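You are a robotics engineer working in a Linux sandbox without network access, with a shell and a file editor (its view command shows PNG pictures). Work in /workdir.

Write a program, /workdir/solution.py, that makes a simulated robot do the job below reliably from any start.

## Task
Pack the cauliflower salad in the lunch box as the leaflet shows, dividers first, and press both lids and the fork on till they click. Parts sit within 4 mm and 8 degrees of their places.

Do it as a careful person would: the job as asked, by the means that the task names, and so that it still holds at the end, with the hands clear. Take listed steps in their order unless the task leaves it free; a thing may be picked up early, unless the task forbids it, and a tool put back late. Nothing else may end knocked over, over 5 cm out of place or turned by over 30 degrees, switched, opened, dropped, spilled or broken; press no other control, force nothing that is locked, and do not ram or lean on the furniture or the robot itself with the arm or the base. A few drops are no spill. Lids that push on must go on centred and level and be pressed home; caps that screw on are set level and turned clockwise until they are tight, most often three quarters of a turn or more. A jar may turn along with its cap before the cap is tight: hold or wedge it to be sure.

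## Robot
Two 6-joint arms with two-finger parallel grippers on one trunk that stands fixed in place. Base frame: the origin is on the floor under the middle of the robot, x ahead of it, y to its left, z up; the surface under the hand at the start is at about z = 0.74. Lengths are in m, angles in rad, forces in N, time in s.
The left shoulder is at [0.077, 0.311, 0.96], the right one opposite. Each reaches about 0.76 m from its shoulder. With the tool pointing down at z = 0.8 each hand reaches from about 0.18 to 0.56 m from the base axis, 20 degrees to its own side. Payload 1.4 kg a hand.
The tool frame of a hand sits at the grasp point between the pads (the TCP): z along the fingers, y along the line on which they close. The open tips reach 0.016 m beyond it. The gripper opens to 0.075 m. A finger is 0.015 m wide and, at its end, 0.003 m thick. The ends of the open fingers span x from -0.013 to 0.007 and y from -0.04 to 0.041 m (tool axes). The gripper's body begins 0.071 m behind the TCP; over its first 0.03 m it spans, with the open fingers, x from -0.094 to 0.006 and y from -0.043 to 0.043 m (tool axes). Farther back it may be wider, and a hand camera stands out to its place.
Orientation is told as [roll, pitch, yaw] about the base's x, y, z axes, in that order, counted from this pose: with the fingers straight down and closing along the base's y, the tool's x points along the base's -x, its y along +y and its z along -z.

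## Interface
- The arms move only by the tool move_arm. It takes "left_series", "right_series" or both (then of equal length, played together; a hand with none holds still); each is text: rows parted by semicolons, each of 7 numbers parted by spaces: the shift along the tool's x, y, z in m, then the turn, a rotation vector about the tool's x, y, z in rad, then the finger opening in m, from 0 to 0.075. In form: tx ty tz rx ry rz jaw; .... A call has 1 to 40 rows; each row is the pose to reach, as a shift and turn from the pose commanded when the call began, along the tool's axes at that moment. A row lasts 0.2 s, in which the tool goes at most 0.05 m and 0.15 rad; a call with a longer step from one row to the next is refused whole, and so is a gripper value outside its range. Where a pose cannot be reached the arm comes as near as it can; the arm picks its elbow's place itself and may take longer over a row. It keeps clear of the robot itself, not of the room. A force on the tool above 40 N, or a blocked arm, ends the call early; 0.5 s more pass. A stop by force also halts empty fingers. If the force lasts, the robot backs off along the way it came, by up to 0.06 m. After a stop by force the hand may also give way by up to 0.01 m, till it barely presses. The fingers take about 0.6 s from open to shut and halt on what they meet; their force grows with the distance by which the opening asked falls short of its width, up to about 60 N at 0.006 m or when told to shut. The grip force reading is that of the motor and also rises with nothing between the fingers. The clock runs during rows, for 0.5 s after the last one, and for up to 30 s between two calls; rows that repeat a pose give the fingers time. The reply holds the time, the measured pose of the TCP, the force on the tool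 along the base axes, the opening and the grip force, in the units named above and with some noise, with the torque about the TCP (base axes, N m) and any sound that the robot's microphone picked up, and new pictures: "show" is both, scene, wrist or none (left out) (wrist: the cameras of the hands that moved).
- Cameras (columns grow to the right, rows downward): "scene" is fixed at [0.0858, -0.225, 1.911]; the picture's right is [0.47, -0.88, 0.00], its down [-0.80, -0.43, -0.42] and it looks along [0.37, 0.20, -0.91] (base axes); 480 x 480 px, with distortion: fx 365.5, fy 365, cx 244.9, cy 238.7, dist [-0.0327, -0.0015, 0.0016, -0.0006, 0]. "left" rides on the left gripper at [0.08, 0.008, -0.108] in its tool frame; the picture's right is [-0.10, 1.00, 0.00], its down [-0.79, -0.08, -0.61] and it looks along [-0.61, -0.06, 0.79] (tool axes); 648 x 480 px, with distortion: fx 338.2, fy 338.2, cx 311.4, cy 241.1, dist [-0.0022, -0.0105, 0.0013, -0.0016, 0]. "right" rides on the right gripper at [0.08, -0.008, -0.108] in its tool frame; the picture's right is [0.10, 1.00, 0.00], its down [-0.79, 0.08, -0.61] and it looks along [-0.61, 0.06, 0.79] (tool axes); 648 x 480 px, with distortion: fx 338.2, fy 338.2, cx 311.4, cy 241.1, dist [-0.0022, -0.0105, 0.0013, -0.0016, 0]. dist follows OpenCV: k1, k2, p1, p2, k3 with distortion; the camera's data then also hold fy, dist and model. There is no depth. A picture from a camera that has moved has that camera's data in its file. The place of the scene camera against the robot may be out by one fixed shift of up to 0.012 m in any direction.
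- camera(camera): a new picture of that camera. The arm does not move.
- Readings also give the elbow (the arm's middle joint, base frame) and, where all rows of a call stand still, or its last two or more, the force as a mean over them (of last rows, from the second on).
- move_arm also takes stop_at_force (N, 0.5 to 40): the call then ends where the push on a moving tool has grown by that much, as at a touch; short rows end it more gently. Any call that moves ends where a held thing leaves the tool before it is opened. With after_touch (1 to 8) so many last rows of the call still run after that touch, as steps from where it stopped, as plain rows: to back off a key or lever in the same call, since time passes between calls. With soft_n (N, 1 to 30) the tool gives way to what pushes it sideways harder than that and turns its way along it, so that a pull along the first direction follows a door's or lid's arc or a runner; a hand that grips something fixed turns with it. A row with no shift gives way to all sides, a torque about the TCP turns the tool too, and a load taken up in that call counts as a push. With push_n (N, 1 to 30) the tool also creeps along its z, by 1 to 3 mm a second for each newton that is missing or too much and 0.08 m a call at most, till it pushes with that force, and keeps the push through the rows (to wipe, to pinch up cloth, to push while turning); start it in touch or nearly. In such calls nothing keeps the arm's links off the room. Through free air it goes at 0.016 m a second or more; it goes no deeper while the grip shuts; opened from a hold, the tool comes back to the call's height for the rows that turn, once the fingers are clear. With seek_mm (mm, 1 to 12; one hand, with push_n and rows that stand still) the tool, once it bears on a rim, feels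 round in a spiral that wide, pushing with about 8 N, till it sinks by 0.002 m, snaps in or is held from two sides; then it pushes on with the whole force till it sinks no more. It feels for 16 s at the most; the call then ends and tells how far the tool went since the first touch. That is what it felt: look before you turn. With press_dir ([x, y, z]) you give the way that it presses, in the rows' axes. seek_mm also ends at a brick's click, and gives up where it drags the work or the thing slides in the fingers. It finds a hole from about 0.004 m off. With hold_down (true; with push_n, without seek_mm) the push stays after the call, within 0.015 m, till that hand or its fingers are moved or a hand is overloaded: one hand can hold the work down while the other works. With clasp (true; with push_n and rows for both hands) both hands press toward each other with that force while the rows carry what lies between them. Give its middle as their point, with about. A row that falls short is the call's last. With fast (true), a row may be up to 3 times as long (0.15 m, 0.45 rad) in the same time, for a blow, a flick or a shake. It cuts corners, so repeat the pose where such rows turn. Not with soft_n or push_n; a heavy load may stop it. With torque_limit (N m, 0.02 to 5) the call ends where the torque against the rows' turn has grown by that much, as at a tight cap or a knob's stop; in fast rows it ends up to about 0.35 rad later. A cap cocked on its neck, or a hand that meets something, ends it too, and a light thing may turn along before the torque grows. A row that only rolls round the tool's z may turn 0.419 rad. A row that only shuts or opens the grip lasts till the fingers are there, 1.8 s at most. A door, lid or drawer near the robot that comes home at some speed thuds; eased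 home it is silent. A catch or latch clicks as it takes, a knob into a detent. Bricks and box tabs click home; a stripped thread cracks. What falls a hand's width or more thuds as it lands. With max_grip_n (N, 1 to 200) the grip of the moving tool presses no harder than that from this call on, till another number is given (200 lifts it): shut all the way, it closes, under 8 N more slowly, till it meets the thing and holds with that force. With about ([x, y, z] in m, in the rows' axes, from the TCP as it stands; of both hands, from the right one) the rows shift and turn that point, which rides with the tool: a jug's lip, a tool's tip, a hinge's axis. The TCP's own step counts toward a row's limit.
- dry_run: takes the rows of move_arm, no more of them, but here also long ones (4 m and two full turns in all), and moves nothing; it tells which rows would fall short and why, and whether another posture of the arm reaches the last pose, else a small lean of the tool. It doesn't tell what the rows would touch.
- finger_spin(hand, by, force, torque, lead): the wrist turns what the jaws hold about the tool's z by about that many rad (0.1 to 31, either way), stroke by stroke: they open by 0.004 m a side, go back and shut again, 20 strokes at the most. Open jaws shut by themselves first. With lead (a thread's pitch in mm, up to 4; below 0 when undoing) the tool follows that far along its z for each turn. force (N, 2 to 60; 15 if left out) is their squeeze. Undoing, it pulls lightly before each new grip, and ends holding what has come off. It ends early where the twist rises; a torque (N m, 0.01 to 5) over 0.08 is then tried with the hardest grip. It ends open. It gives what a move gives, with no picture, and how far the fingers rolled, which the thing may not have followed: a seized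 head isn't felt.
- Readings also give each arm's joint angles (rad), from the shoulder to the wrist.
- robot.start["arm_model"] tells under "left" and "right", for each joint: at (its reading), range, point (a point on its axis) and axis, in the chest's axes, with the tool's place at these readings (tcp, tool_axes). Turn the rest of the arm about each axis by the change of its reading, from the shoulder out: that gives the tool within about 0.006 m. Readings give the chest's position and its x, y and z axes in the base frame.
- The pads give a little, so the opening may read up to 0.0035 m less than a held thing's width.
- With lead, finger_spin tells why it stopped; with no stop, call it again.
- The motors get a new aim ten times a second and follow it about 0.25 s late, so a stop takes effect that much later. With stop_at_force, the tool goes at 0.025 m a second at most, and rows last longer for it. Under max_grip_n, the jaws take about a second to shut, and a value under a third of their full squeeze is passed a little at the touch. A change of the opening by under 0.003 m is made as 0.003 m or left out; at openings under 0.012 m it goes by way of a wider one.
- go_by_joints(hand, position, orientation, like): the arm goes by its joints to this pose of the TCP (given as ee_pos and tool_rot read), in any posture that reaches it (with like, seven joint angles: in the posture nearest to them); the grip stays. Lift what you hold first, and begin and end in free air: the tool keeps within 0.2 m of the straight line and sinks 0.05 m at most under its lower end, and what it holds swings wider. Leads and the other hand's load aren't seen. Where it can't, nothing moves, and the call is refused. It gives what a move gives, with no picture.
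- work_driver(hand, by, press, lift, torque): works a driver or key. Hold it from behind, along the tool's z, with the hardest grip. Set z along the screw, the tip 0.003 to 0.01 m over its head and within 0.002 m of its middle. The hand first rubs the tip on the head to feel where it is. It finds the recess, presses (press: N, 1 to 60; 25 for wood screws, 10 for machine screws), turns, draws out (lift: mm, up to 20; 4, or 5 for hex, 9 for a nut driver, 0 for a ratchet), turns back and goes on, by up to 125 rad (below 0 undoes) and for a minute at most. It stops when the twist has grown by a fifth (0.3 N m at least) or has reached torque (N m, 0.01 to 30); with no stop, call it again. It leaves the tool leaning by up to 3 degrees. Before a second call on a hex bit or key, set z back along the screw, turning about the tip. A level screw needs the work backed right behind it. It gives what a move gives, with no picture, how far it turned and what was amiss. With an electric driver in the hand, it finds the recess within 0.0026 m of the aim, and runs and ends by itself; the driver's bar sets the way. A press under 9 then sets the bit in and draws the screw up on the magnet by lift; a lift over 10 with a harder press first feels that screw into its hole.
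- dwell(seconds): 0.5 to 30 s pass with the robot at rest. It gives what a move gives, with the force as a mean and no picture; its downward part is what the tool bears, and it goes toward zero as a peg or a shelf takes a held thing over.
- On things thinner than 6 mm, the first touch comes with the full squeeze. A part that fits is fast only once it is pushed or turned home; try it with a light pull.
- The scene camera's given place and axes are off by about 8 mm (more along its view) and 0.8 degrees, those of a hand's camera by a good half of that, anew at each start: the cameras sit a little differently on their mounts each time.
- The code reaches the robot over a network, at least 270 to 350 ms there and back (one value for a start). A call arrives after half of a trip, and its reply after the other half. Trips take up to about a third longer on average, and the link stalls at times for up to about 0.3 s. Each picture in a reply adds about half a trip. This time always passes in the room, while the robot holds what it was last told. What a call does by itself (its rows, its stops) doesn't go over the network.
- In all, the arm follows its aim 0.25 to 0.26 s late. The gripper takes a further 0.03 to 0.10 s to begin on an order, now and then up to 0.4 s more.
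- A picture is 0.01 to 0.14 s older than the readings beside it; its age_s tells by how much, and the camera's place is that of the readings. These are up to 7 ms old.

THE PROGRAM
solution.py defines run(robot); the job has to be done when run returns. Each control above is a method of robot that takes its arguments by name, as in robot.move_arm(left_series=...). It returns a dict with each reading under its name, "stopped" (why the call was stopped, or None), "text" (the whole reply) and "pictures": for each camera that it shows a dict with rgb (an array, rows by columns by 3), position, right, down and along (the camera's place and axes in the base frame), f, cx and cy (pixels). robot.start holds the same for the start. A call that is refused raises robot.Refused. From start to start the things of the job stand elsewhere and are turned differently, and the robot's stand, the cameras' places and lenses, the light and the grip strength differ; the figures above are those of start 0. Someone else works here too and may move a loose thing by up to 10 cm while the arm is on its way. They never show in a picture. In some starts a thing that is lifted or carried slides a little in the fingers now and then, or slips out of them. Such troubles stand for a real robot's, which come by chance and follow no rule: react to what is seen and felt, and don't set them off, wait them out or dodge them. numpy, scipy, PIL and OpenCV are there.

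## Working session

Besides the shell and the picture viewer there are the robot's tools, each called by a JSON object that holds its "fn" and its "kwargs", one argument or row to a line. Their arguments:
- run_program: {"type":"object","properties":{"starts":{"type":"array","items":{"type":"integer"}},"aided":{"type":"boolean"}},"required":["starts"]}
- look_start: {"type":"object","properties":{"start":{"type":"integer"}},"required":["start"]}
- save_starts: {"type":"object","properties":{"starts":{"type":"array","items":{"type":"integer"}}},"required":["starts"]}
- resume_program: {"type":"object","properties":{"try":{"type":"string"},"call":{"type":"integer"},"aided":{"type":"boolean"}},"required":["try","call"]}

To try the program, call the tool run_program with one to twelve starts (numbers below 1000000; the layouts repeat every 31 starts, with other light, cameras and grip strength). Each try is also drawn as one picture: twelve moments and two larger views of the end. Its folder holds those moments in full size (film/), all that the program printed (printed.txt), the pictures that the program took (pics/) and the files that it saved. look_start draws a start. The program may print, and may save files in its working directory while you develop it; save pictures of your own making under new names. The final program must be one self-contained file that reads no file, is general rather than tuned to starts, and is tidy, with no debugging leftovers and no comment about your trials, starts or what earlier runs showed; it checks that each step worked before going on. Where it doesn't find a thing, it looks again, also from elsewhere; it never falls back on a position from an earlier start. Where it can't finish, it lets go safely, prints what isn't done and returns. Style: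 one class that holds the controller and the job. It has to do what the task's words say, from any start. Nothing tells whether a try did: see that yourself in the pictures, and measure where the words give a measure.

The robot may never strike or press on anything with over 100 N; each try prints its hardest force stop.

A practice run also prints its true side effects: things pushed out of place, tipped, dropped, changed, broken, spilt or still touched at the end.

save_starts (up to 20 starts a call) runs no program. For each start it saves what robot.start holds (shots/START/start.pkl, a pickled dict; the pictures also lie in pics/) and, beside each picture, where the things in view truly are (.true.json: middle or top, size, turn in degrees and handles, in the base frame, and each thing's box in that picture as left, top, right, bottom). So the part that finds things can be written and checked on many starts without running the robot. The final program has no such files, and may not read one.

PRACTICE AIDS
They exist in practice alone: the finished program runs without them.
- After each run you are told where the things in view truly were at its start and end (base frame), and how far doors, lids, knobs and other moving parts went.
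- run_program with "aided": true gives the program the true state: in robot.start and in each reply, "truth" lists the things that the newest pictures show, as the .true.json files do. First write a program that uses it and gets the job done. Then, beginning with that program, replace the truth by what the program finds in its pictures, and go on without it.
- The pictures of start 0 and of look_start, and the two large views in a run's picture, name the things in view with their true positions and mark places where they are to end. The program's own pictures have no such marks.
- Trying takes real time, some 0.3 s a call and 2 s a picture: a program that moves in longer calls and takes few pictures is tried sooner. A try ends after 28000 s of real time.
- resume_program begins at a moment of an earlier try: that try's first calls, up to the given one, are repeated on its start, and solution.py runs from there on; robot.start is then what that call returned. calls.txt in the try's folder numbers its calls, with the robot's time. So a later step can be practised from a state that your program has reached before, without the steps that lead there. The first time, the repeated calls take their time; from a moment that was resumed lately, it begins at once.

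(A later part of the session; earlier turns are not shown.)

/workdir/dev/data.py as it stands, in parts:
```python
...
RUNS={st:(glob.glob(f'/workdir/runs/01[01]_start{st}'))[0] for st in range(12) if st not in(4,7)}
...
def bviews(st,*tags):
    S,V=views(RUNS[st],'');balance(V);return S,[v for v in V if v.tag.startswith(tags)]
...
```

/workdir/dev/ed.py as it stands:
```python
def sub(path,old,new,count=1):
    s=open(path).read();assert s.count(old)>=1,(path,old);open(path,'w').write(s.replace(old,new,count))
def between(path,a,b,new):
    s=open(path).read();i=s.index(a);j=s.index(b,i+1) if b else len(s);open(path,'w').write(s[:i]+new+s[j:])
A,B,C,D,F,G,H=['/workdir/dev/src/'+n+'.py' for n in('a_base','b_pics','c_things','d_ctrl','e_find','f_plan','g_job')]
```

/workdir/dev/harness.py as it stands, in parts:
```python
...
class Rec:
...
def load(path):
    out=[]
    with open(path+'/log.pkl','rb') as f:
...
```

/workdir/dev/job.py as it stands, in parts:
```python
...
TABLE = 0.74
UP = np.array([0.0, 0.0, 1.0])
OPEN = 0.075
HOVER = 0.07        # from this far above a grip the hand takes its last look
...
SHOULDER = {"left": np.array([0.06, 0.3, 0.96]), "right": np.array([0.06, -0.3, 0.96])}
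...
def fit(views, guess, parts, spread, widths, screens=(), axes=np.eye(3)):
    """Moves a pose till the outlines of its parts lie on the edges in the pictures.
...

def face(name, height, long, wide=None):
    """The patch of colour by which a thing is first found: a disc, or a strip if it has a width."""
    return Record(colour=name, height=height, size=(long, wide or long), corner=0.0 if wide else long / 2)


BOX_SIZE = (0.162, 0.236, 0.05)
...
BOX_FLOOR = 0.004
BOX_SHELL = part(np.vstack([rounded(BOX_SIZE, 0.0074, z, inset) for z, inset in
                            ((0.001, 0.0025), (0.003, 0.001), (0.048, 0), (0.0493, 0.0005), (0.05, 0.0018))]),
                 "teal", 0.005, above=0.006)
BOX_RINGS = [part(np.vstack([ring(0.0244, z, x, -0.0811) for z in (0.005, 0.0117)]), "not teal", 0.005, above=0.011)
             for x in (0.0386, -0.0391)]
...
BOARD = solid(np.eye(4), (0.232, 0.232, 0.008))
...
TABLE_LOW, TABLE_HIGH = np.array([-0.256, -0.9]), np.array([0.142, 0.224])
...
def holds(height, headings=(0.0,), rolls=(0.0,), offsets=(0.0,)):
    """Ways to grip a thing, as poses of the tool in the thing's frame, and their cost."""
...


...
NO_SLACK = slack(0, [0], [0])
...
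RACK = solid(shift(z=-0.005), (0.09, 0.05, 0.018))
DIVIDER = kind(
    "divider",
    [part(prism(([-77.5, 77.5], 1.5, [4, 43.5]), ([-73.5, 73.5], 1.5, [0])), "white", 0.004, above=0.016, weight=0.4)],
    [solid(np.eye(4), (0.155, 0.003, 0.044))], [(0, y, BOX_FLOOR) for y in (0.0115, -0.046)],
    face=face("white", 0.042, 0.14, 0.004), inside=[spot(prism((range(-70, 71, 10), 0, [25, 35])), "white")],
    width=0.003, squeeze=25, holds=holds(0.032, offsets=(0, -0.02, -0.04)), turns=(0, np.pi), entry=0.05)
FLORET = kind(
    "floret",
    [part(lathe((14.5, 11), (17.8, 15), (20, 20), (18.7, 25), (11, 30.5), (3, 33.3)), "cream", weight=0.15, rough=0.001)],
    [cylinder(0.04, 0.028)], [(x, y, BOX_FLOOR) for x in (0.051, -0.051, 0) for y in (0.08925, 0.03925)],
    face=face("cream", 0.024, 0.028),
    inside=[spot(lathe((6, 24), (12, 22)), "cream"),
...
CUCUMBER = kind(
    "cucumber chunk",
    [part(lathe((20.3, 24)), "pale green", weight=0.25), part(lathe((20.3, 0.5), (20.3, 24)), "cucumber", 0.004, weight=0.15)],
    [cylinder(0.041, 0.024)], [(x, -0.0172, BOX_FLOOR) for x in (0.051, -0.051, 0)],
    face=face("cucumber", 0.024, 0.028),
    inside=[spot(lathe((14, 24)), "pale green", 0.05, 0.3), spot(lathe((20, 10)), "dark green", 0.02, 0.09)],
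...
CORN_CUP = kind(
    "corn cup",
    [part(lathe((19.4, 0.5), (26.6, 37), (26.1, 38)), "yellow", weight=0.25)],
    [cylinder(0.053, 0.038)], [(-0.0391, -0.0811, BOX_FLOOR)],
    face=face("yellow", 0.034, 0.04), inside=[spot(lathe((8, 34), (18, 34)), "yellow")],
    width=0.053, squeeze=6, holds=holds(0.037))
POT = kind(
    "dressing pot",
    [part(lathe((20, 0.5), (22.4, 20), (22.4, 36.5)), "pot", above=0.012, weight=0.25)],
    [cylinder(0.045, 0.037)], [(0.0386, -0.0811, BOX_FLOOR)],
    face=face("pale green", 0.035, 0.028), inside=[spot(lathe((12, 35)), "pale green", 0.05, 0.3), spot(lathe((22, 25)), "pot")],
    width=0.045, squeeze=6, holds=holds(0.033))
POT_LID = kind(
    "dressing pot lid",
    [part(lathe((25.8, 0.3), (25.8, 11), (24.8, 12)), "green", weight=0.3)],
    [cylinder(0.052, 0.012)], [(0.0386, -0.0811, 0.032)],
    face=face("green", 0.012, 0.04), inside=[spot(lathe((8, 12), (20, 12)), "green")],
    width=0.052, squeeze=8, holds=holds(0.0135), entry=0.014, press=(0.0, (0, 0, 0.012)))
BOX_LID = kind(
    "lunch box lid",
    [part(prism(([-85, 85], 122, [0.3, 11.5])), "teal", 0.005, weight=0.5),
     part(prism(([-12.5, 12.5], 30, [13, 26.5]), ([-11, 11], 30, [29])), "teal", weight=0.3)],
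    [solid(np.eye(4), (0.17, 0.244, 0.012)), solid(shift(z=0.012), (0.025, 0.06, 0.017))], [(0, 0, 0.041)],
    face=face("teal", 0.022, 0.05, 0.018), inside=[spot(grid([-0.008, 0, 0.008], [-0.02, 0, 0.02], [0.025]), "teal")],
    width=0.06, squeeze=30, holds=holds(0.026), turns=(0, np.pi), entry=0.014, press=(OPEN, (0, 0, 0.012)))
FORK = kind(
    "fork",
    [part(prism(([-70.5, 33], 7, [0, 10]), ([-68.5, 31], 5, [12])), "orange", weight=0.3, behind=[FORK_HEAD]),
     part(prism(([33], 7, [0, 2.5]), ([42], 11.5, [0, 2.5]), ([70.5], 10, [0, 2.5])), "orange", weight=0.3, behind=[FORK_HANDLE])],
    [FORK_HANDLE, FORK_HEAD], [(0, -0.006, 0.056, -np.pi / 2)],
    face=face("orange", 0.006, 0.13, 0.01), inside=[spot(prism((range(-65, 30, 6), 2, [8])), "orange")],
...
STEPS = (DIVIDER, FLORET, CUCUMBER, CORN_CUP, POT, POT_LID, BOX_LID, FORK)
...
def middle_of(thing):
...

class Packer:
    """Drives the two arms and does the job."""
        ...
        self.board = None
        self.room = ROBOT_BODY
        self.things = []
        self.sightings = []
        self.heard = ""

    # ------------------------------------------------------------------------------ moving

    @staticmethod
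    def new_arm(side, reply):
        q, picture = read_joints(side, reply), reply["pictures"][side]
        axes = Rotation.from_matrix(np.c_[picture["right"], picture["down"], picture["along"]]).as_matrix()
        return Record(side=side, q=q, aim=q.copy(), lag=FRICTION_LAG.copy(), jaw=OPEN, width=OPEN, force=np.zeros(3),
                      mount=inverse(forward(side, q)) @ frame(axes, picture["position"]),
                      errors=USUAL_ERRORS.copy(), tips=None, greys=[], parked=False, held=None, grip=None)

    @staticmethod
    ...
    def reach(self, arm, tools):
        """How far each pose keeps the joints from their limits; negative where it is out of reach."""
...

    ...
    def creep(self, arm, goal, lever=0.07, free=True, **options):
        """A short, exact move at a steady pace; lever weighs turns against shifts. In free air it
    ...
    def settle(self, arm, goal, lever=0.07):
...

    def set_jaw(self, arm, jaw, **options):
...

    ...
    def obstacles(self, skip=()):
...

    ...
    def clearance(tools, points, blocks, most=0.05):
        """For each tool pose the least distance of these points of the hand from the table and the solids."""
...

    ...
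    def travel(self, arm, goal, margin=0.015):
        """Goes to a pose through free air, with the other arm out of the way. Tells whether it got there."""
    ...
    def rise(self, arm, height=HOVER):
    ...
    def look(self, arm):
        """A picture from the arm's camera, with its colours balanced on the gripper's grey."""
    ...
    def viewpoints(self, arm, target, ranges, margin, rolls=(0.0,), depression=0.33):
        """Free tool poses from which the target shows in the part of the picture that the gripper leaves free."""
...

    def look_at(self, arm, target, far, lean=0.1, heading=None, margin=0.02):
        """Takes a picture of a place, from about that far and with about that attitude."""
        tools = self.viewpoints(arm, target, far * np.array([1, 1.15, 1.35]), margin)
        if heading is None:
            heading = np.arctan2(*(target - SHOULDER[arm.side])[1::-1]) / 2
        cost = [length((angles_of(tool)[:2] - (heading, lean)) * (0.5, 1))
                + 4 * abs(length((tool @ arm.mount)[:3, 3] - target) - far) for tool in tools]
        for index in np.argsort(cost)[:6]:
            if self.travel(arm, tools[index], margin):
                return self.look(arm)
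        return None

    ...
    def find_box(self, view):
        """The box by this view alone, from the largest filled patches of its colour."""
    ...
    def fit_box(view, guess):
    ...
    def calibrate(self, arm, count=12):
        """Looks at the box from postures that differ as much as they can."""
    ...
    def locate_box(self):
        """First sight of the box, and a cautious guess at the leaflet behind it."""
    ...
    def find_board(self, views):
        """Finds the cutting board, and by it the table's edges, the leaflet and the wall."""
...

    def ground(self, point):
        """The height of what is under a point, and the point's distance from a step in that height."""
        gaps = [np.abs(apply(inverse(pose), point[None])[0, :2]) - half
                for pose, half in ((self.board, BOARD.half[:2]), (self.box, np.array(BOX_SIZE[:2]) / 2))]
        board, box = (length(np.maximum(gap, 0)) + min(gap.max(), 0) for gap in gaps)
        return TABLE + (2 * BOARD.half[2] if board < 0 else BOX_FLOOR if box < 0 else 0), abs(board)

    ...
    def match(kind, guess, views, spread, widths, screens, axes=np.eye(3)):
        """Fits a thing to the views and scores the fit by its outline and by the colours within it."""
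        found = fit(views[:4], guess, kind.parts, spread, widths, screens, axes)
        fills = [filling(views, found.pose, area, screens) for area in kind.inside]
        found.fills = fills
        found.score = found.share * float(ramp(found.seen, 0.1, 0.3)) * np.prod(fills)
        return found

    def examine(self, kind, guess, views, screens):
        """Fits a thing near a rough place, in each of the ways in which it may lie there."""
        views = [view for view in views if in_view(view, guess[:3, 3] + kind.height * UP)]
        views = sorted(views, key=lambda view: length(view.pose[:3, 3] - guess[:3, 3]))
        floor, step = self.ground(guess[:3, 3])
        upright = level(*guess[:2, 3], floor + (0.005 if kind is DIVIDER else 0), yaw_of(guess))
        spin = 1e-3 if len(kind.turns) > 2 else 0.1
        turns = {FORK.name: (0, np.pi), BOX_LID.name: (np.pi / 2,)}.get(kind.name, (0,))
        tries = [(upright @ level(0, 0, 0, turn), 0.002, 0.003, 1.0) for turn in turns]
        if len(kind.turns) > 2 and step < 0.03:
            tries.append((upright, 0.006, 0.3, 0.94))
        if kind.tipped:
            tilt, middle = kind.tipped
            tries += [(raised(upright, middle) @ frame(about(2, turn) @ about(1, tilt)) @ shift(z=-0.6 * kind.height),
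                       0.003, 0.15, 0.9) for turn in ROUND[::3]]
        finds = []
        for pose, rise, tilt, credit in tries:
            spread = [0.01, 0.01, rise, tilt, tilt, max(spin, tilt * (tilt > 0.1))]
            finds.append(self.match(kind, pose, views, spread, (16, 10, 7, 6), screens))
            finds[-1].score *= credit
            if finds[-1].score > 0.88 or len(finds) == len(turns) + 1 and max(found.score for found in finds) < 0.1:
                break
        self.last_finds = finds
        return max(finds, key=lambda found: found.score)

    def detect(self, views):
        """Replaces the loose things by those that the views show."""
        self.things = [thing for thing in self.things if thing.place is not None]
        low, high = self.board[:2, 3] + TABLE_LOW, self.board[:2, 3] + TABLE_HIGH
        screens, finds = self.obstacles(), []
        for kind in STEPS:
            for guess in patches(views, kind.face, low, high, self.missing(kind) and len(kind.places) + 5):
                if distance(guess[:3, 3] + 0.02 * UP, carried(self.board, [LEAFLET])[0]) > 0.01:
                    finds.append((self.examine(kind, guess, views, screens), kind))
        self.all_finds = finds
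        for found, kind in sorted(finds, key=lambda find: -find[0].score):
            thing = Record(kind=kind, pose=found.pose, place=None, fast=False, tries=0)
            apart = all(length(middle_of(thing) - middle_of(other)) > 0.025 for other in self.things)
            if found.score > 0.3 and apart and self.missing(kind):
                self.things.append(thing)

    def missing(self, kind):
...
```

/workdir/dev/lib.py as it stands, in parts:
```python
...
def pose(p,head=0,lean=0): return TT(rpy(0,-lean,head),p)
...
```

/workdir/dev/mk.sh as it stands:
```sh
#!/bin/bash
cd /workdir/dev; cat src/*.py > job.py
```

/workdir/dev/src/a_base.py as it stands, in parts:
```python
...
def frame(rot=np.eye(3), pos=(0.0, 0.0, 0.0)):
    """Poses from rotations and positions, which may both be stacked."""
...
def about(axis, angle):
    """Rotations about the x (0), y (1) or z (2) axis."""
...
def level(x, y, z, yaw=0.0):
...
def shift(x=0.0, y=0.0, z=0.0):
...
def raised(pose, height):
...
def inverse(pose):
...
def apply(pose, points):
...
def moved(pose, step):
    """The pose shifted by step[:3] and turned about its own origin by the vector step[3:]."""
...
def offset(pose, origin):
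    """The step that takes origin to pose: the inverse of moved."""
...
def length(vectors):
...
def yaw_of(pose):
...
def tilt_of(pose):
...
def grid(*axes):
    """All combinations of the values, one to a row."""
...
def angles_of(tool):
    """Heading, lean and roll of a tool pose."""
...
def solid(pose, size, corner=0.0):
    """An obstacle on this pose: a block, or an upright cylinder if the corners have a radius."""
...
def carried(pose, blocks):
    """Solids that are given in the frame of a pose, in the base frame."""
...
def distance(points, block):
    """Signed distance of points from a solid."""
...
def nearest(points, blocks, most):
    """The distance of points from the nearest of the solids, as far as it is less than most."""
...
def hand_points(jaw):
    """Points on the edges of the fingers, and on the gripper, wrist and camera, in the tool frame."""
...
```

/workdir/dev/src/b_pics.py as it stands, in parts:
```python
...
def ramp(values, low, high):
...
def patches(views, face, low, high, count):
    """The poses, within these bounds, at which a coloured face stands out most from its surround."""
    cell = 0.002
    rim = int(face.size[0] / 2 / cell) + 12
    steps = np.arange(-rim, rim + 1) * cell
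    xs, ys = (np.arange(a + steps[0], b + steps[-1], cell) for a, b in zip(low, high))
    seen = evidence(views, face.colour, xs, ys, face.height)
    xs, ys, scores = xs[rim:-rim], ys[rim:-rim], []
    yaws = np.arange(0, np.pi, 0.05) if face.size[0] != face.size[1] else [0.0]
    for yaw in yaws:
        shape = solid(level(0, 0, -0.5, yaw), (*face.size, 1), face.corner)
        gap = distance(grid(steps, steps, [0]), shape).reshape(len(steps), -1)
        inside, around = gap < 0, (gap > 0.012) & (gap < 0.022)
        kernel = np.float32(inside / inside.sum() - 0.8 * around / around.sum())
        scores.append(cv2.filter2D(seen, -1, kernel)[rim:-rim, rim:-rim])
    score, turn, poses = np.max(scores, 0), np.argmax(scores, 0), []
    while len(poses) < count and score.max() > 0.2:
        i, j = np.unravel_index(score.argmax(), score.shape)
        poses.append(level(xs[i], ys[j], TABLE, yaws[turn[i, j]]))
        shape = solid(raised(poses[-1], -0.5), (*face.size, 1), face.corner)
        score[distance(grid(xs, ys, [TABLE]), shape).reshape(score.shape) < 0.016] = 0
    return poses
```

```bash
cd /workdir/dev && python - <<'E'
from ed import *
sub(B,"rim = int(face.size[0] / 2 / cell) + 12","rim = int(max(face.size) / 2 / cell) + 12")
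sub(C,'face("teal", 0.022, 0.05, 0.018)','face("teal", 0.022, 0.018, 0.05)')
sub(C,'''def face(name, height, long, wide=None):
    """The patch of colour by which a thing is first found: a disc, or a strip if it has a width."""
    return Record(colour=name, height=height, size=(long, wide or long), corner=0.0 if wide else long / 2)''','''def face(name, height, x, y=None):
    """The patch of colour by which a thing is first found: a disc, or a strip if it has two sizes."""
    return Record(colour=name, height=height, size=(x, y or x), corner=0.0 if y else x / 2)''')
between(F,'    def ground(','    @staticmethod','''    def ground(self, points):
        """The height of what is under points, and their distance from the step at the board's edge."""
        step = distance(points * (1, 1, 0), solid(shift(z=-1 - TABLE) @ self.board, (*2 * BOARD.half[:2], 2)))
        return TABLE + np.where(step < 0, 2 * BOARD.half[2], BOX_FLOOR * self.in_box(points)), np.abs(step)

    def in_box(self, points):
        return (np.abs((points - self.box[:3, 3]) @ self.box[:3, :2]) < np.array(BOX_SIZE[:2]) / 2).all(-1)

''')
sub(F,"turns = {FORK.name: (0, np.pi), BOX_LID.name: (np.pi / 2,)}.get(kind.name, (0,))","turns = (0, np.pi) if kind is FORK else (0,)")
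sub(F,'''        found.fills = fills
        found.score = found.share * float(ramp(found.seen, 0.1, 0.3)) * np.prod(fills)
''','''        found.fills = fills
        found.score = found.share * float(ramp(found.seen, 0.1, 0.3)) * np.prod(fills)
        found.sure = found.score > 0.5 and min(fills) > 0.85 and tilt_of(found.pose) < 0.06
''')
sub(F,"place=None, fast=False, tries=0)","sure=found.sure, place=None, fast=False, tries=0)")
open(F,'a').write('''
    def survey(self):
        """Looks over the whole table, from other sides too as long as something is missing."""
        for turn, lean, ahead in ((0, 0.1, 0), (0.6, 0.25, 0.04), (-0.6, 0.0, -0.03)):
            views = []
            for arm, targets in ((self.left, ((-0.12, 0.1), (0.1, 0.2), (0.1, 0.44), (-0.1, 0.48), (-0.1, 0.27))),
                                 (self.right, ((0.06, -0.35), (-0.11, -0.3), (-0.13, -0.05), (0.02, -0.03)))):
                for x, y in targets:
                    views.append(self.look_at(arm, self.box[:3, 3] + (x + ahead, y, 0), 0.28, lean, turn))
            views = [view for view in views if view]
            if self.board is not None or self.find_board(views):
                self.detect(views)
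                if not any(self.missing(kind) for kind in STEPS):
                    return
        if self.board is None:
            raise RuntimeError("the cutting board was not found")

    def follow_box(self, view):
        """Takes the box to be where this view shows it, with all that is in it. Tells whether it is shown."""
        guess, screens = level(*self.box[:2, 3], TABLE, yaw_of(self.box)), self.obstacles()[len(self.room):]
        found = fit([view], guess, [BOX_SHELL] + BOX_RINGS, [0.003, 0.003, 0.001, 0.002, 0.002, 0.01], (14, 8, 4, 3), screens)
        self.last_box = found
        if found.share < 0.55 or found.seen < 0.1:
            return False
        self.move_box(found.pose)
        return True

    def move_box(self, pose):
        for thing in self.things:
            if self.in_box(middle_of(thing)) and not any(thing is arm.held for arm in self.arms):
                thing.pose = pose @ inverse(self.box) @ thing.pose
        self.box = pose

    def recover_box(self, arm):
        """Finds the box anew from farther off."""
        for turn, lean in ((0, 0.1), (0.5, 0.3), (-0.5, 0.0)):
            view = self.look_at(arm, self.box[:3, 3], 0.3, lean, turn)
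            found = view and not self.follow_box(view) and self.find_box(view)
            if found:
                self.move_box(level(*found.pose[:2, 3], TABLE, yaw_of(found.pose)))
            if view and self.follow_box(view):
                return
        raise RuntimeError("the lunch box was lost from sight")

    def confirm(self, thing, views, tilt=0.003):
        """Corrects the pose of a thing by views that should show it. Tells whether they do."""
        tilt = max(tilt, 0.05 * (tilt_of(thing.pose) > 0.06))
        spread = [0.006, 0.006, 0.0015 + 0.01 * tilt, tilt, tilt, 1e-3 if len(thing.kind.turns) > 2 else 0.05]
        found = self.match(thing.kind, thing.pose, views, spread, (20, 12, 6, 4), self.obstacles([thing]))
        self.last_confirm = found
        if found.score > 0.25:
            thing.pose = found.pose
        return found.score > 0.25

    def look_around(self, point):
        """Close views of a place from three sides. In the box they are steep, and lined up on the box."""
        arm = min(self.arms, key=lambda arm: length(point - SHOULDER[arm.side]))
        boxed, views = self.in_box(point), []
        for turn, lean in ((-0.7, 0.1), (0.0, -0.1), (0.7, 0.1)) if boxed else ((-0.9, 0.6), (0.0, 0.1), (0.9, 0.6)):
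            view = self.look_at(arm, point, 0.21, lean, turn)
            if view and (not boxed or self.follow_box(view)):
                view.box = self.box
                views.append(view)
        for view in views:
            view.pose = self.box @ inverse(view.box) @ view.pose
        if boxed and not views:
            self.recover_box(arm)
        return views

    def study(self, thing):
        """Looks closely at a thing that was not seen well, and over the whole table if it is gone."""
        views = self.look_around(middle_of(thing))
        guess = level(*middle_of(thing), yaw_of(thing.pose))
        found = self.examine(thing.kind, frame(guess[:3, :3], (*guess[:2, 3], TABLE)), views, self.obstacles([thing]))
        if found.score > 0.3:
            thing.pose, thing.sure = found.pose, True
        else:
            thing.place = None
            self.survey()
''')
between(D,'    def look_at(','        cost = [length','''    def look_at(self, arm, target, far, lean, turn, margin=0.02):
        """Takes a picture of a place from about that far, with about that lean and turn of the hand."""
        tools = self.viewpoints(arm, target, far * np.array([1, 1.15, 1.35]), margin)
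        heading = turn + 0.7 * np.arctan2(*(target - SHOULDER[arm.side])[1::-1])
''')
open(G,'w').write('''
    # ------------------------------------------------------------------------------ planning

    def appraise(self, arm, tools, thing):
        """What it costs to take or leave a thing at each tool pose; infinite where it cannot be done."""
        room = np.minimum(self.reach(arm, tools), self.reach(arm, raised(tools, HOVER)))
        cost, ok = np.full(room.shape, np.inf), room > 0
        free = self.clearance(tools[ok], hand_points(thing.kind.width + 0.004), self.obstacles([thing]), 0.007)
        slant = np.arccos(np.clip(-tools[ok][:, 2, 2], -1, 1))
        cost[ok] = (np.where(free > -0.001, ((0.007 - free) / 0.004) ** 2, np.inf)
                    + ramp(room[ok], 0.2, 0) + 1.5 * np.maximum(slant - 0.35, 0))
        return cost

    def cheapest(self, arm, thing, pose, grips, give=NO_SLACK):
        """For each grip the least cost of having a thing at a pose, and the turn and slack that give it."""
        turns = frame(about(2, np.array(thing.kind.turns)))
        variants = (turns[:, None] @ give.poses).reshape(-1, 4, 4)
        cost = self.appraise(arm, (pose @ variants)[:, None] @ grips, thing) + np.tile(give.cost, len(turns))[:, None]
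        return cost.min(0), variants[cost.argmin(0)]

    def spots(self, thing, count=8):
        """Free and level places on the table for a thing, first those that both arms reach best."""
        low, high = self.board[:2, 3] + TABLE_LOW + 0.015, self.board[:2, 3] + TABLE_HIGH - 0.015
        yaws = np.arange(4) * np.pi / 2 if len(thing.kind.turns) <= 2 else [0]
        x, y, yaw = grid(np.arange(low[0], high[0], 0.02), np.arange(-0.4, 0.4, 0.02), yaws).T
        poses = frame(about(2, yaw), np.c_[x, y, 0 * x + TABLE + 0.01])
        points = apply(poses, thing.kind.edges * (1, 1, 0))
        height, step = self.ground(points)
        blocks = [block for block in self.obstacles([thing]) if block.half[2] > BOARD.half[2] or block.half[0] < 0.1]
        room = nearest(points, blocks + [solid(self.box, BOX_SIZE)], 0.05).min(1)
        usable = ((points[..., :2] > low) & (points[..., :2] < high)).all((1, 2)) & (room > 0.012)
        usable &= (np.ptp(height, axis=1) == 0) & (step.min(1) > 0.006)
        poses[:, 2, 3] = height[:, 0]
        rank = np.max([length(poses[:, :3, 3] - shoulder) for shoulder in SHOULDER.values()], 0) - 2 * room
        chosen = []
        for i in np.nonzero(usable)[0][np.argsort(rank[usable])]:
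            if len(chosen) < count * len(yaws) and all(np.hypot(x[i] - x[j], y[i] - y[j]) > 0.05 or yaw[i] != yaw[j] for j in chosen):
                chosen.append(i)
        return poses[chosen]

    def plan(self, thing, place):
        """The cheapest first leg toward a place in the box: straight there, or to a spot on the table
        from which either hand takes the thing anew. None if there is no way."""
        grips, own = thing.kind.holds.poses, thing.kind.holds.cost
        takes = [self.cheapest(arm, thing, thing.pose, grips) for arm in self.arms]
        leaves = [self.cheapest(arm, thing, self.box @ place, grips, thing.kind.slack)[0] for arm in self.arms]

        def legs(spot, ends, rest):
            for arm, (take, turns), end in zip(self.arms, takes, ends):
                i = np.argmin(own + take + end)
                yield Record(arm=arm, hold=grips[i], turn=turns[i], spot=spot, cost=own[i] + take[i] + end[i] + rest)

        best = min(legs(None, leaves, 0), key=lambda leg: leg.cost)
        least = RELAY + min((own + take).min() for take, _ in takes) + min((own + leave).min() for leave in leaves)
        for spot in self.spots(thing) if thing.kind is not DIVIDER else ():
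            if best.cost > least + 0.1:
                there = [self.cheapest(arm, thing, spot, grips)[0] for arm in self.arms]
                rest = RELAY + min((own + take + leave).min() for take, leave in zip(there, leaves))
                best = min(best, *legs(spot, there, rest), key=lambda leg: leg.cost)
        return best if np.isfinite(best.cost) else None

    def opening(self, thing, tool, width):
        """The opening that leaves the fingers as clear of the thing as of all else."""
        jaws, blocks = np.minimum(width + np.arange(0.004, 0.025, 0.001), OPEN), self.obstacles([thing])
        room = [min((jaw - width) / 2, self.clearance(tool[None], hand_points(jaw), blocks)[0]) for jaw in jaws]
        return jaws[np.argmax(room)]

    # ------------------------------------------------------------------------------ taking and leaving

    def descend(self, arm, goal, entry, lever):
        """Lowers the tool to a pose, lined up at the entry height. Tells how far above the pose it ends."""
        for height in (0.058, 0.035):
            if height > entry + 0.005:
                self.creep(arm, raised(goal, height), lever)
        self.settle(arm, raised(goal, entry), lever)
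        for height in np.linspace(entry, 0, int(entry / 0.018) + 2)[1:]:
            self.creep(arm, raised(goal, height), lever, free=False)
            if self.tool(arm)[2, 3] > goal[2, 3] + height + 0.007:
                break
        return self.tool(arm)[2, 3] - goal[2, 3]

    def pick(self, thing, leg):
        """Takes a thing up as planned. Tells whether it is in the hand."""
        arm, kind = leg.arm, thing.kind
        thing.pose = thing.pose @ leg.turn
        planned = thing.pose @ leg.hold
        if not self.travel(arm, raised(planned, HOVER)):
            return False
        view = self.look(arm)
        if self.in_box(middle_of(thing)):
            self.follow_box(view)
        thing.sure = self.confirm(thing, [view])
        goal = thing.pose @ leg.hold
        if not thing.sure or length(offset(goal, planned)[:3]) > 0.012 or self.reach(arm, goal) < -0.015:
            return False
        self.set_jaw(arm, self.opening(thing, goal, kind.width))
        if self.descend(arm, goal, 0.02, 0.04) < 0.005:
            self.set_jaw(arm, 0, max_grip_n=kind.squeeze)
        if abs(arm.width - kind.width) > 0.006:
            self.set_jaw(arm, self.opening(thing, goal, kind.width))
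            self.rise(arm)
            thing.sure = False
            return False
        # The fingers centre the thing between them and turn it square to them.
        meant = inverse(leg.hold)
        arm.held, arm.grip = thing, inverse(moved(meant, offset(inverse(self.tool(arm)) @ thing.pose, meant) * (1, 0, 1, 0, 1, 0)))
        if kind is DIVIDER and not self.in_box(middle_of(thing)):
            self.room = self.room + carried(thing.pose, [RACK])
        self.rise(arm)
        return arm.held is not None

    def check_grip(self, arm, view):
        """Corrects where the held thing sits in the fingers."""
        thing, tool = arm.held, self.tool(arm)
        found = self.match(thing.kind, tool @ inverse(arm.grip), [view], [0.003, 0.0007, 0.003, 0.005, 0.03, 0.005],
                           (20, 12, 6, 4), (), tool[:3, :3])
        self.last_grip = found
        if found.score > 0.25:
            arm.grip = inverse(found.pose) @ tool
        thing.pose = tool @ inverse(arm.grip)

    def put(self, arm, spot, place):
        """Sets the held thing down at a place in the box, or else on a spot. Tells whether it did."""
        thing, kind = arm.held, arm.held.kind
        give = NO_SLACK if place is None else kind.slack
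        for _ in range(4):
            target = spot if place is None else self.box @ place
            cost, variant = self.cheapest(arm, thing, target, arm.grip[None], give)
            planned = target @ variant[0] @ arm.grip
            if not np.isfinite(cost[0]) or not self.travel(arm, raised(planned, HOVER)) or not arm.held:
                return False
            view = self.look(arm)
            self.check_grip(arm, view)
            if place is not None and not self.follow_box(view):
                self.recover_box(arm)
                continue
            target = spot if place is None else self.box @ place
            goal = target @ variant[0] @ arm.grip
            if length(offset(goal, planned) * (1, 1, 1, 0.1, 0.1, 0.1)) > 0.012:
                continue
            lever = length(apply(inverse(arm.grip), kind.edges)).max()
            self.last_short = self.descend(arm, goal, kind.entry, lever)
            if self.last_short < 0.006 and arm.held:
                self.release(arm)
                thing.pose = target @ level(0, 0, 0, yaw_of(variant[0]))
                return True
            self.rise(arm, goal[2, 3] + HOVER - self.tool(arm)[2, 3])
            if not arm.held:
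                break
        return False

    def release(self, arm):
        thing, tool = arm.held, self.tool(arm)
        thing.pose, arm.held = tool @ inverse(arm.grip), None
        self.set_jaw(arm, self.opening(thing, tool, max(arm.width + 0.001, thing.kind.width - 0.001)))
        self.rise(arm)

    def set_aside(self, arm):
        """Leaves the held thing on a free spot of the table."""
        thing = arm.held
        for spot in self.spots(thing, 20):
            if not arm.held or self.put(arm, spot, None):
                break
        thing.sure = False
''')
open(H,'w').write('''
    # ------------------------------------------------------------------------------ the job

    def misplacement(self, thing):
        """How far a thing is from its place, as a share of the 4 mm and 8 degrees that are allowed."""
        kind = thing.kind
        gap = inverse(self.box @ kind.places[thing.place]) @ thing.pose
        middle = UP * kind.height / 2
        turn = 0 if len(kind.turns) > 2 else np.abs((yaw_of(gap) - np.array(kind.turns) + np.pi) % (2 * np.pi) - np.pi).min()
        return max(length(apply(gap, middle[None])[0, :2]) / 0.004, np.hypot(tilt_of(gap), turn) / np.radians(8))

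    def next_move(self, kind):
        """The thing to be packed next and the number of its place: first one that lies amiss in the box."""
        own = [thing for thing in self.things if thing.kind is kind]
        free = [i for i in range(len(kind.places)) if i not in [thing.place for thing in own]]
        loose = [thing for thing in own if thing.place is None]
        for thing in loose:
            if self.in_box(middle_of(thing)):
                return thing, min(free, key=lambda i: length((self.box @ kind.places[i])[:3, 3] - middle_of(thing)))
        return min(loose, key=lambda thing: thing.tries + length(middle_of(thing) - self.box[:3, 3])), free[0]

    def advance(self, thing, index):
        """Carries a thing one leg toward its place, and checks how it has come to rest."""
        place = thing.kind.places[index]
        leg = self.plan(thing, place)
        if leg is None or not self.pick(thing, leg):
            thing.tries += 1
        elif not self.put(leg.arm, leg.spot, place if leg.spot is None else None):
            thing.tries += 1
            if leg.arm.held:
                self.set_aside(leg.arm)
        elif leg.spot is not None:
            thing.sure = self.confirm(thing, [self.look(leg.arm)])
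        else:
            view, thing.place = self.look(leg.arm), index
            if not (self.follow_box(view) and self.confirm(thing, [view]) and self.misplacement(thing) < 0.6):
                self.inspect([thing])

    def inspect(self, things):
        """Measures packed things from three sides; those that are amiss count as loose again."""
        views = self.look_around(np.mean([middle_of(thing) for thing in things], 0))
        for thing in things:
            thing.sure = self.confirm(thing, views, 0.03)
            if not thing.sure or self.misplacement(thing) > 0.8:
                thing.place = None

    def pack(self, kind):
        for _ in range(6 * len(kind.places) + 6):
            own = [thing for thing in self.things if thing.kind is kind]
            if sum(thing.place is not None for thing in own) == len(kind.places):
                return
            if all(thing.place is not None for thing in own):
                self.survey()
                continue
            thing, index = self.next_move(kind)
            if thing.sure:
                self.advance(thing, index)
            else:
                self.study(thing)
        raise RuntimeError(f"a {kind.name} is not in its place")

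    def prepare(self):
        self.locate_box()
        for arm in (self.right, self.left):
            self.calibrate(arm)
        self.sightings = []
        self.survey()
''')
sub(A,"HOVER =","RELAY = 1.5         # the planner's cost of setting a thing down on its way\nHOVER =")
E
./mk.sh; cd ..; cat > dev/s38.py <<'E'
from data import *
import json
KN={'raw floret':FLORET,'cucumber chunk':CUCUMBER,'sweet corn cup':CORN_CUP,'dressing pot':POT,'dressing pot lid':POT_LID,'lunch box lid':BOX_LID,'picnic fork':FORK,'divider':DIVIDER}
for st in [int(a) for a in sys.argv[1:]] or RUNS:
    S,V=bviews(st,'survey','first');p=Packer.__new__(Packer);p.box=S['box'];p.things=[];p.room=[];p.arms=S['arms'];p.left,p.right=p.arms
    p.find_board(V);p.detect(V);print('start',st,p.box[:2,3]);t0=time.time()
    for kind in STEPS:
        o=[]
        for _ in range(3*len(kind.places)):
            if all(t.place is not None for t in p.things if t.kind is kind):break
            th,i=p.next_move(kind);leg=p.plan(th,kind.places[i])
            if leg is None: o.append('NONE %s'%th.pose[:2,3]);th.place=i;th.pose=p.box@kind.places[i];continue
            tgt=p.box@kind.places[i] if leg.spot is None else leg.spot
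            c,v=p.cheapest(leg.arm,th,tgt,leg.hold[None],kind.slack if leg.spot is None else NO_SLACK);T=tgt@v[0]@leg.hold
            cl=p.clearance(T[None],hand_points(kind.width+.004),p.obstacles([th]))[0];h,l,r=angles_of(T)
            if leg.spot is None: o.append('%s%.1f(c%.1f l%.0f r%.0f d%.0f)'%(leg.arm.side[0],leg.cost,cl*1e3,np.degrees(l),np.degrees(r),v[0][2,3]*1e3));th.place=i
            else: o.append('%s>'%leg.arm.side[0])
            th.pose=tgt
        print('   ',kind.name[:9],' '.join(o))
    print('    t',int(time.time()-t0))
E
(OMP_NUM_THREADS=1 python dev/s38.py 0 1 2 3 5 > /tmp/a 2>&1 &  OMP_NUM_THREADS=1 python dev/s38.py 6 8 9 10 11 >/tmp/b 2>&1; wait); cat /tmp/a /tmp/b
```

```text
start 0 [ 0.4961 -0.1647]
    divider r0.0(c27.0 l7 r0 d0) r0.0(c27.0 l7 r0 d0)
    floret r3.0(c0.9 l15 r-11 d5) r2.5(c0.9 l7 r-11 d0) r3.0(c0.7 l22 r11 d0) l3.9(c0.2 l22 r-11 d0) l> r0.2(c5.7 l22 r0 d0) l> r0.2(c5.4 l15 r-0 d0)
    cucumber  l> r1.1(c4.6 l15 r-11 d4) NONE [0.6651 0.2817] l> r0.3(c4.8 l15 r-0 d0)
    corn cup r0.6(c4.0 l15 r0 d0)
    dressing  l> r0.0(c8.3 l-0 r0 d0)
    dressing  l> r0.2(c5.7 l-0 r0 d0)
    lunch box r0.5(c12.3 l30 r0 d0)
    fork r1.1(c6.6 l15 r-0 d0)
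    t 4
start 1 [0.4919 0.0365]
    divider r0.5(c24.8 l30 r0 d0) r0.0(c26.1 l15 r0 d0)
    floret l2.5(c0.9 l-0 r11 d0) l3.6(c1.3 l45 r11 d0) l3.2(c0.7 l22 r-11 d0) l2.5(c0.9 l15 r-11 d0) l0.2(c5.4 l15 r0 d0) l1.0(c5.5 l37 r0 d0)
    cucumber  l1.1(c4.6 l15 r11 d4) l1.1(c4.6 l15 r-11 d4) l0.3(c4.8 l15 r0 d0)
    corn cup l0.6(c4.0 l15 r0 d0)
    dressing  l1.1(c5.2 l37 r0 d0)
    dressing  l3.4(c5.7 l30 r0 d0)
    lunch box r0.5(c12.3 l30 r0 d0)
    fork l0.6(c7.3 l7 r0 d0)
    t 3
start 2 [0.5034 0.0233]
    divider r0.5(c24.8 l30 r0 d0) r0.1(c25.4 l22 r-0 d0)
    floret l2.5(c0.9 l7 r11 d0) l2.8(c0.9 l15 r11 d0) l2.6(c0.9 l15 r-11 d0) l3.5(c0.9 l-15 r11 d5) l0.2(c5.4 l15 r0 d0) l2.7(c5.4 l45 r0 d0)
    cucumber  NONE [0.6708 0.3144] l2.1(c4.2 l22 r-12 d4) l0.9(c4.4 l30 r0 d0)
    corn cup l1.3(c4.5 l37 r0 d0)
    dressing  r0.5(c7.4 l30 r0 d0)
    dressing  l2.7(c4.5 l37 r-0 d0)
    lunch box r0.5(c12.3 l30 r0 d0)
    fork l1.2(c5.9 l22 r0 d0)
    t 3
start 3 [ 0.4403 -0.1077]
    divider r0.0(c28.0 l-0 r0 d0) r0.0(c25.1 l-7 r0 d0)
    floret l2.5(c0.9 l15 r11 d0) l3.2(c0.7 l22 r11 d0) l3.6(c-0.3 l15 r11 d0) l2.8(c1.2 l-7 r0 d5) l0.2(c5.4 l15 r-0 d0) l0.6(c5.7 l30 r0 d0)
    cucumber  r1.1(c4.6 l15 r-11 d4) l> r1.1(c4.6 l15 r11 d4) l> r0.3(c4.8 l15 r-0 d0)
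    corn cup r0.4(c4.4 l-0 r0 d0)
    dressing  r0.5(c7.4 l30 r0 d0)
    dressing  l> r0.2(c5.7 l-0 r0 d0)
    lunch box r0.0(c13.8 l7 r0 d0)
    fork r0.2(c8.5 l-0 r0 d0)
    t 5
start 5 [ 0.4446 -0.1136]
    divider r0.0(c28.0 l-0 r0 d0) r0.0(c17.9 l-7 r0 d0)
    floret l2.5(c0.9 l15 r11 d0) l3.3(c0.7 l22 r11 d0) l> r2.4(c0.8 l-15 r0 d0) l3.1(c0.7 l22 r-11 d0) l0.2(c5.4 l15 r0 d0) l0.4(c5.7 l22 r0 d0)
    cucumber  r1.1(c4.6 l15 r-11 d4) r2.7(c4.4 l36 r14 d10) l> r0.3(c4.8 l15 r-0 d0)
    corn cup r0.4(c4.4 l-0 r0 d0)
    dressing  r0.5(c7.4 l30 r0 d0)
    dressing  l> r0.2(c5.7 l-0 r0 d0)
    lunch box r0.0(c13.8 l7 r-0 d0)
    fork r0.0(c8.5 l-0 r0 d0)
    t 5
start 6 [ 0.5021 -0.0297]
    divider r0.1(c25.4 l22 r-0 d0) r0.0(c26.1 l15 r0 d0)
    floret l2.8(c0.9 l15 r11 d0) r3.3(c0.7 l22 r-11 d0) l3.0(c0.7 l22 r-11 d0) l3.5(c0.4 l30 r-11 d0) l0.2(c5.7 l22 r0 d0) l0.6(c5.7 l30 r0 d0)
    cucumber  NONE [0.6775 0.2523] l> r1.1(c4.6 l15 r11 d4) l> r0.3(c4.8 l15 r0 d0)
    corn cup r1.0(c4.1 l30 r0 d0)
    dressing  l> r0.0(c8.3 l-0 r0 d0)
    dressing  l> r0.3(c5.6 l-7 r0 d0)
    lunch box r0.1(c12.7 l22 r-0 d0)
    fork r1.7(c3.9 l-7 r0 d0)
    t 4
start 8 [ 0.4559 -0.0464]
    divider r0.0(c27.0 l7 r0 d0) r0.0(c27.0 l7 r0 d0)
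    floret l2.5(c0.8 l-15 r0 d0) l2.5(c0.9 l15 r11 d0) l2.5(c0.9 l7 r-11 d0) l2.5(c0.9 l15 r-11 d0) l0.2(c5.4 l15 r0 d0) l0.6(c5.7 l30 r-0 d0)
    cucumber  l1.4(c4.2 l22 r12 d4) l> r1.1(c4.6 l15 r11 d4) l0.4(c4.7 l22 r0 d0)
    corn cup r0.9(c3.8 l22 r0 d0)
    dressing  l1.5(c5.2 l37 r0 d0)
    dressing  l> r0.5(c5.3 l-15 r0 d0)
    lunch box r0.0(c13.1 l15 r-0 d0)
    fork r0.7(c6.6 l15 r0 d0)
    t 5
start 9 [ 0.4445 -0.0764]
    divider r0.0(c27.0 l7 r0 d0) r0.0(c28.0 l-0 r0 d0)
    floret l2.4(c0.8 l-15 r0 d0) l2.5(c0.9 l15 r11 d0) l2.5(c0.9 l7 r-11 d0) l2.5(c0.9 l15 r-11 d0) l0.2(c5.4 l15 r0 d0) l1.8(c4.6 l45 r6 d0)
    cucumber  l1.4(c4.2 l22 r12 d4) l1.4(c4.2 l22 r-12 d4) l> l0.5(c4.7 l22 r0 d0)
    corn cup r0.4(c4.4 l-0 r0 d0)
    dressing  r0.0(c7.7 l15 r0 d0)
    dressing  l> r0.2(c5.7 l-0 r0 d0)
    lunch box r0.0(c13.8 l7 r0 d0)
    fork r0.5(c6.6 l15 r0 d0)
    t 4
start 10 [ 0.4905 -0.0193]
    divider r0.1(c26.1 l15 r0 d0) r0.0(c27.0 l7 r-0 d0)
    floret l5.0(c0.4 l-22 r6 d5) l3.0(c0.7 l22 r11 d0) l2.8(c0.9 l15 r-11 d0) l2.9(c1.2 l-7 r-0 d5) l1.3(c4.6 l30 r0 d5) l0.9(c5.7 l30 r0 d0)
    cucumber  r1.1(c4.6 l15 r-11 d4) l2.5(c4.2 l29 r-12 d10) l1.0(c4.4 l30 r0 d0)
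    corn cup r0.8(c4.2 l22 r0 d0)
    dressing  r1.5(c5.1 l37 r-0 d0)
    dressing  l> r0.8(c5.9 l15 r-0 d0)
    lunch box r0.1(c12.7 l22 r0 d0)
    fork l1.8(c5.9 l22 r0 d0)
    t 3
start 11 [0.3851 0.0264]
    divider r0.0(c28.0 l-0 r0 d0) r0.0(c25.1 l-7 r0 d0)
    floret l2.5(c0.9 l-0 r11 d0) l2.5(c0.9 l15 r11 d0) l2.4(c0.8 l-15 r-0 d0) l2.5(c0.9 l15 r-11 d0) l0.2(c5.4 l15 r0 d0) l0.2(c5.4 l15 r0 d0)
    cucumber  l1.1(c4.6 l15 r11 d4) l> r1.1(c4.6 l15 r11 d4) l0.3(c4.8 l15 r0 d0)
    corn cup l0.4(c4.4 l-0 r0 d0)
    dressing  l0.0(c7.7 l15 r0 d0)
    dressing  l1.4(c5.9 l15 r0 d0)
    lunch box r0.0(c14.5 l-0 r0 d0)
    fork l0.4(c8.1 l-7 r-0 d0)
    t 5
```

```bash
cd /workdir && cat > dev/devrun.py <<'E'
"""Development runner: logs against the truth and keeps checkpoints."""
from job import *
from harness import *
import glob
NAMES={'floret':'raw floret','corn cup':'sweet corn cup','fork':'picnic fork'}
def mm(x): return np.round(np.asarray(x,float)*1e3,1).tolist()
def dg(x): return np.round(np.degrees(x),1).tolist()
class Dev(Packer):
    quiet=False
    def say(s,*a): print(s.robot.n,*a,flush=True)
    def look(s,arm):
        v=super().look(arm);v.n=s.robot.n
        for t in s.robot.truth or []:
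            if t['name']=='lunch box': s.tbox=t
        pickle.dump((s.robot.n,arm.side,v.pose,s.tool(arm),s.box,[(t.kind.name,t.pose,t.place,t is arm.held) for t in s.things],arm.grip if arm.held else None,arm.greys[:20],arm.width),open('views.pkl','ab'))
        return v
    def true(s,thing):
        T=[t for t in s.robot.truth or [] if t['name']==NAMES.get(thing.kind.name,thing.kind.name)]
        return min(T,key=lambda t:length(t['centre']-middle_of(thing))) if T else None
    def err(s,thing):
        t=s.true(thing)
        return 'e%s t%d/%d'%(mm(middle_of(thing)-t['centre']),np.degrees(tilt_of(thing.pose)),t['tilt']) if t else ''
    def rel(s,thing):
        """estimated and true offset from the nearest place, in the box frame"""
        t=s.true(thing);P=min(thing.kind.places,key=lambda P:length((s.box@P)[:3,3]-thing.pose[:3,3]));m=P[:3,3]+UP*thing.kind.height/2
        e=apply(inverse(s.box),middle_of(thing)[None])[0]-m;o='est%s t%d'%(mm(e),np.degrees(tilt_of(thing.pose)))
        if t and hasattr(s,'tbox'): o+=' TRUE%s t%d'%(mm(about(2,-yaw_of(s.box))@(np.array(t['centre'])-s.tbox['centre']+(0,0,.025))-m),t['tilt'])
        return o
    def confirm(s,thing,views,*a):
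        before=thing.pose;r=super().confirm(thing,views,*a);f=s.last_confirm
        s.say('  confirm',thing.kind.name[:8],len(views),'sc%.2f seen%.2f'%(f.score,f.seen),'d',mm(f.pose[:3,3]-before[:3,3]),s.rel(thing) if s.in_box(middle_of(thing)) else s.err(thing));return r
    def follow_box(s,view):
        b=s.box;r=super().follow_box(view);f=s.last_box
        if not s.quiet or not r: s.say('  box sh%.2f seen%.2f'%(f.share,f.seen),'d',mm(f.pose[:3,3]-b[:3,3]),dg(yaw_of(f.pose)-yaw_of(b)),'z',mm(f.pose[2,3]-TABLE),'e',mm(f.pose[:2,3]-s.tbox['centre'][:2]) if hasattr(s,'tbox') else '')
        return r
    def check_grip(s,arm,view):
        g=inverse(arm.grip);r=super().check_grip(arm,view);f=s.last_grip;d=offset(inverse(s.tool(arm))@f.pose,g)
        s.say('  grip sc%.2f seen%.2f'%(f.score,f.seen),'w',mm(arm.width),'d',mm(d[:3]),dg(d[3:]),s.err(arm.held));return r
    def descend(s,arm,goal,entry,lever):
        r=super().descend(arm,goal,entry,lever);d=offset(s.tool(arm),goal)
        s.say('  down',mm(d[:3]),dg(d[3:]),'att',np.round(np.degrees(angles_of(goal))).tolist(),'F',arm.force.round(0).tolist());return r
    def pick(s,thing,leg):
        s.say('PICK',thing.kind.name,thing.pose[:2,3].round(3),leg.arm.side,'cost%.1f'%leg.cost,'direct' if leg.spot is None else leg.spot[:2,3].round(2))
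        r=super().pick(thing,leg)
        if not r: s.say('  PICK FAILED w',mm(leg.arm.width))
        return r
    def put(s,*a):
        r=super().put(*a)
        if not r: s.say('  PUT FAILED')
        return r
    def study(s,thing):
        s.say('STUDY',thing.kind.name,thing.pose[:2,3].round(3));super().study(thing);s.say('  studied',[round(float(f.score),2) for f in s.last_finds],s.err(thing))
    def inspect(s,things):
        s.say('INSPECT',len(things));return super().inspect(things)
    def survey(s):
        s.say('SURVEY');super().survey();s.say('  missing',[(k.name,s.missing(k)) for k in STEPS if s.missing(k)],'unsure',[t.kind.name for t in s.things if not t.sure])
    def plan(s,thing,place):
        r=super().plan(thing,place)
        if r is None: s.say('NO PLAN',thing.kind.name,thing.pose[:3,3].round(3),dg(tilt_of(thing.pose)))
        return r
    def next_move(s,kind):
        s.save();return super().next_move(kind)
    def save(s):
        pickle.dump({k:v for k,v in s.__dict__.items() if k!='robot' and not k.startswith(('last_','all_'))},open('ck%d.pkl'%s.robot.n,'wb'))
    @classmethod
    def resume(cls,robot,run,n):
        s=cls.__new__(cls);s.__dict__.update(pickle.load(open('/workdir/runs/%s/ck%d.pkl'%(run,n),'rb')));s.robot=Rec(robot);s.robot.n=n
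        for t in s.things: t.kind=[k for k in STEPS if k.name==t.kind.name][0]
        return s
E
cat > solution.py <<'E'
import sys; sys.path.insert(0,'/workdir/dev')
from devrun import *
def run(robot):
    p=Dev(Rec(robot));t=time.time()
    p.prepare();p.say('prepared',int(time.time()-t));p.save()
    p.pack(DIVIDER);p.save()
    p.pack(FLORET);p.save();p.say('t',int(time.time()-t))
E
python - <<'E'
import sys;sys.path.insert(0,'/workdir/dev')
from data import *
for st in (1,3,6,9):
    S,V=bviews(st,'cal');p=Packer.__new__(Packer);p.box=S['box']
    F=[p.fit_box(v,p.box) for v in V];print(st,np.sort([f.share for f in F])[:8].round(2),np.sort([f.seen for f in F])[:4].round(2))
E
```

```text
1 [0.73 0.76 0.85 0.86 0.86 0.88 0.9  0.92] [0.41 0.41 0.44 0.49]
3 [0.8  0.83 0.84 0.85 0.86 0.87 0.89 0.9 ] [0.47 0.55 0.56 0.57]
6 [0.   0.65 0.82 0.83 0.85 0.86 0.89 0.91] [0.   0.31 0.4  0.45]
9 [0.67 0.78 0.86 0.88 0.9  0.9  0.91 0.91] [0.48 0.53 0.56 0.58]
```

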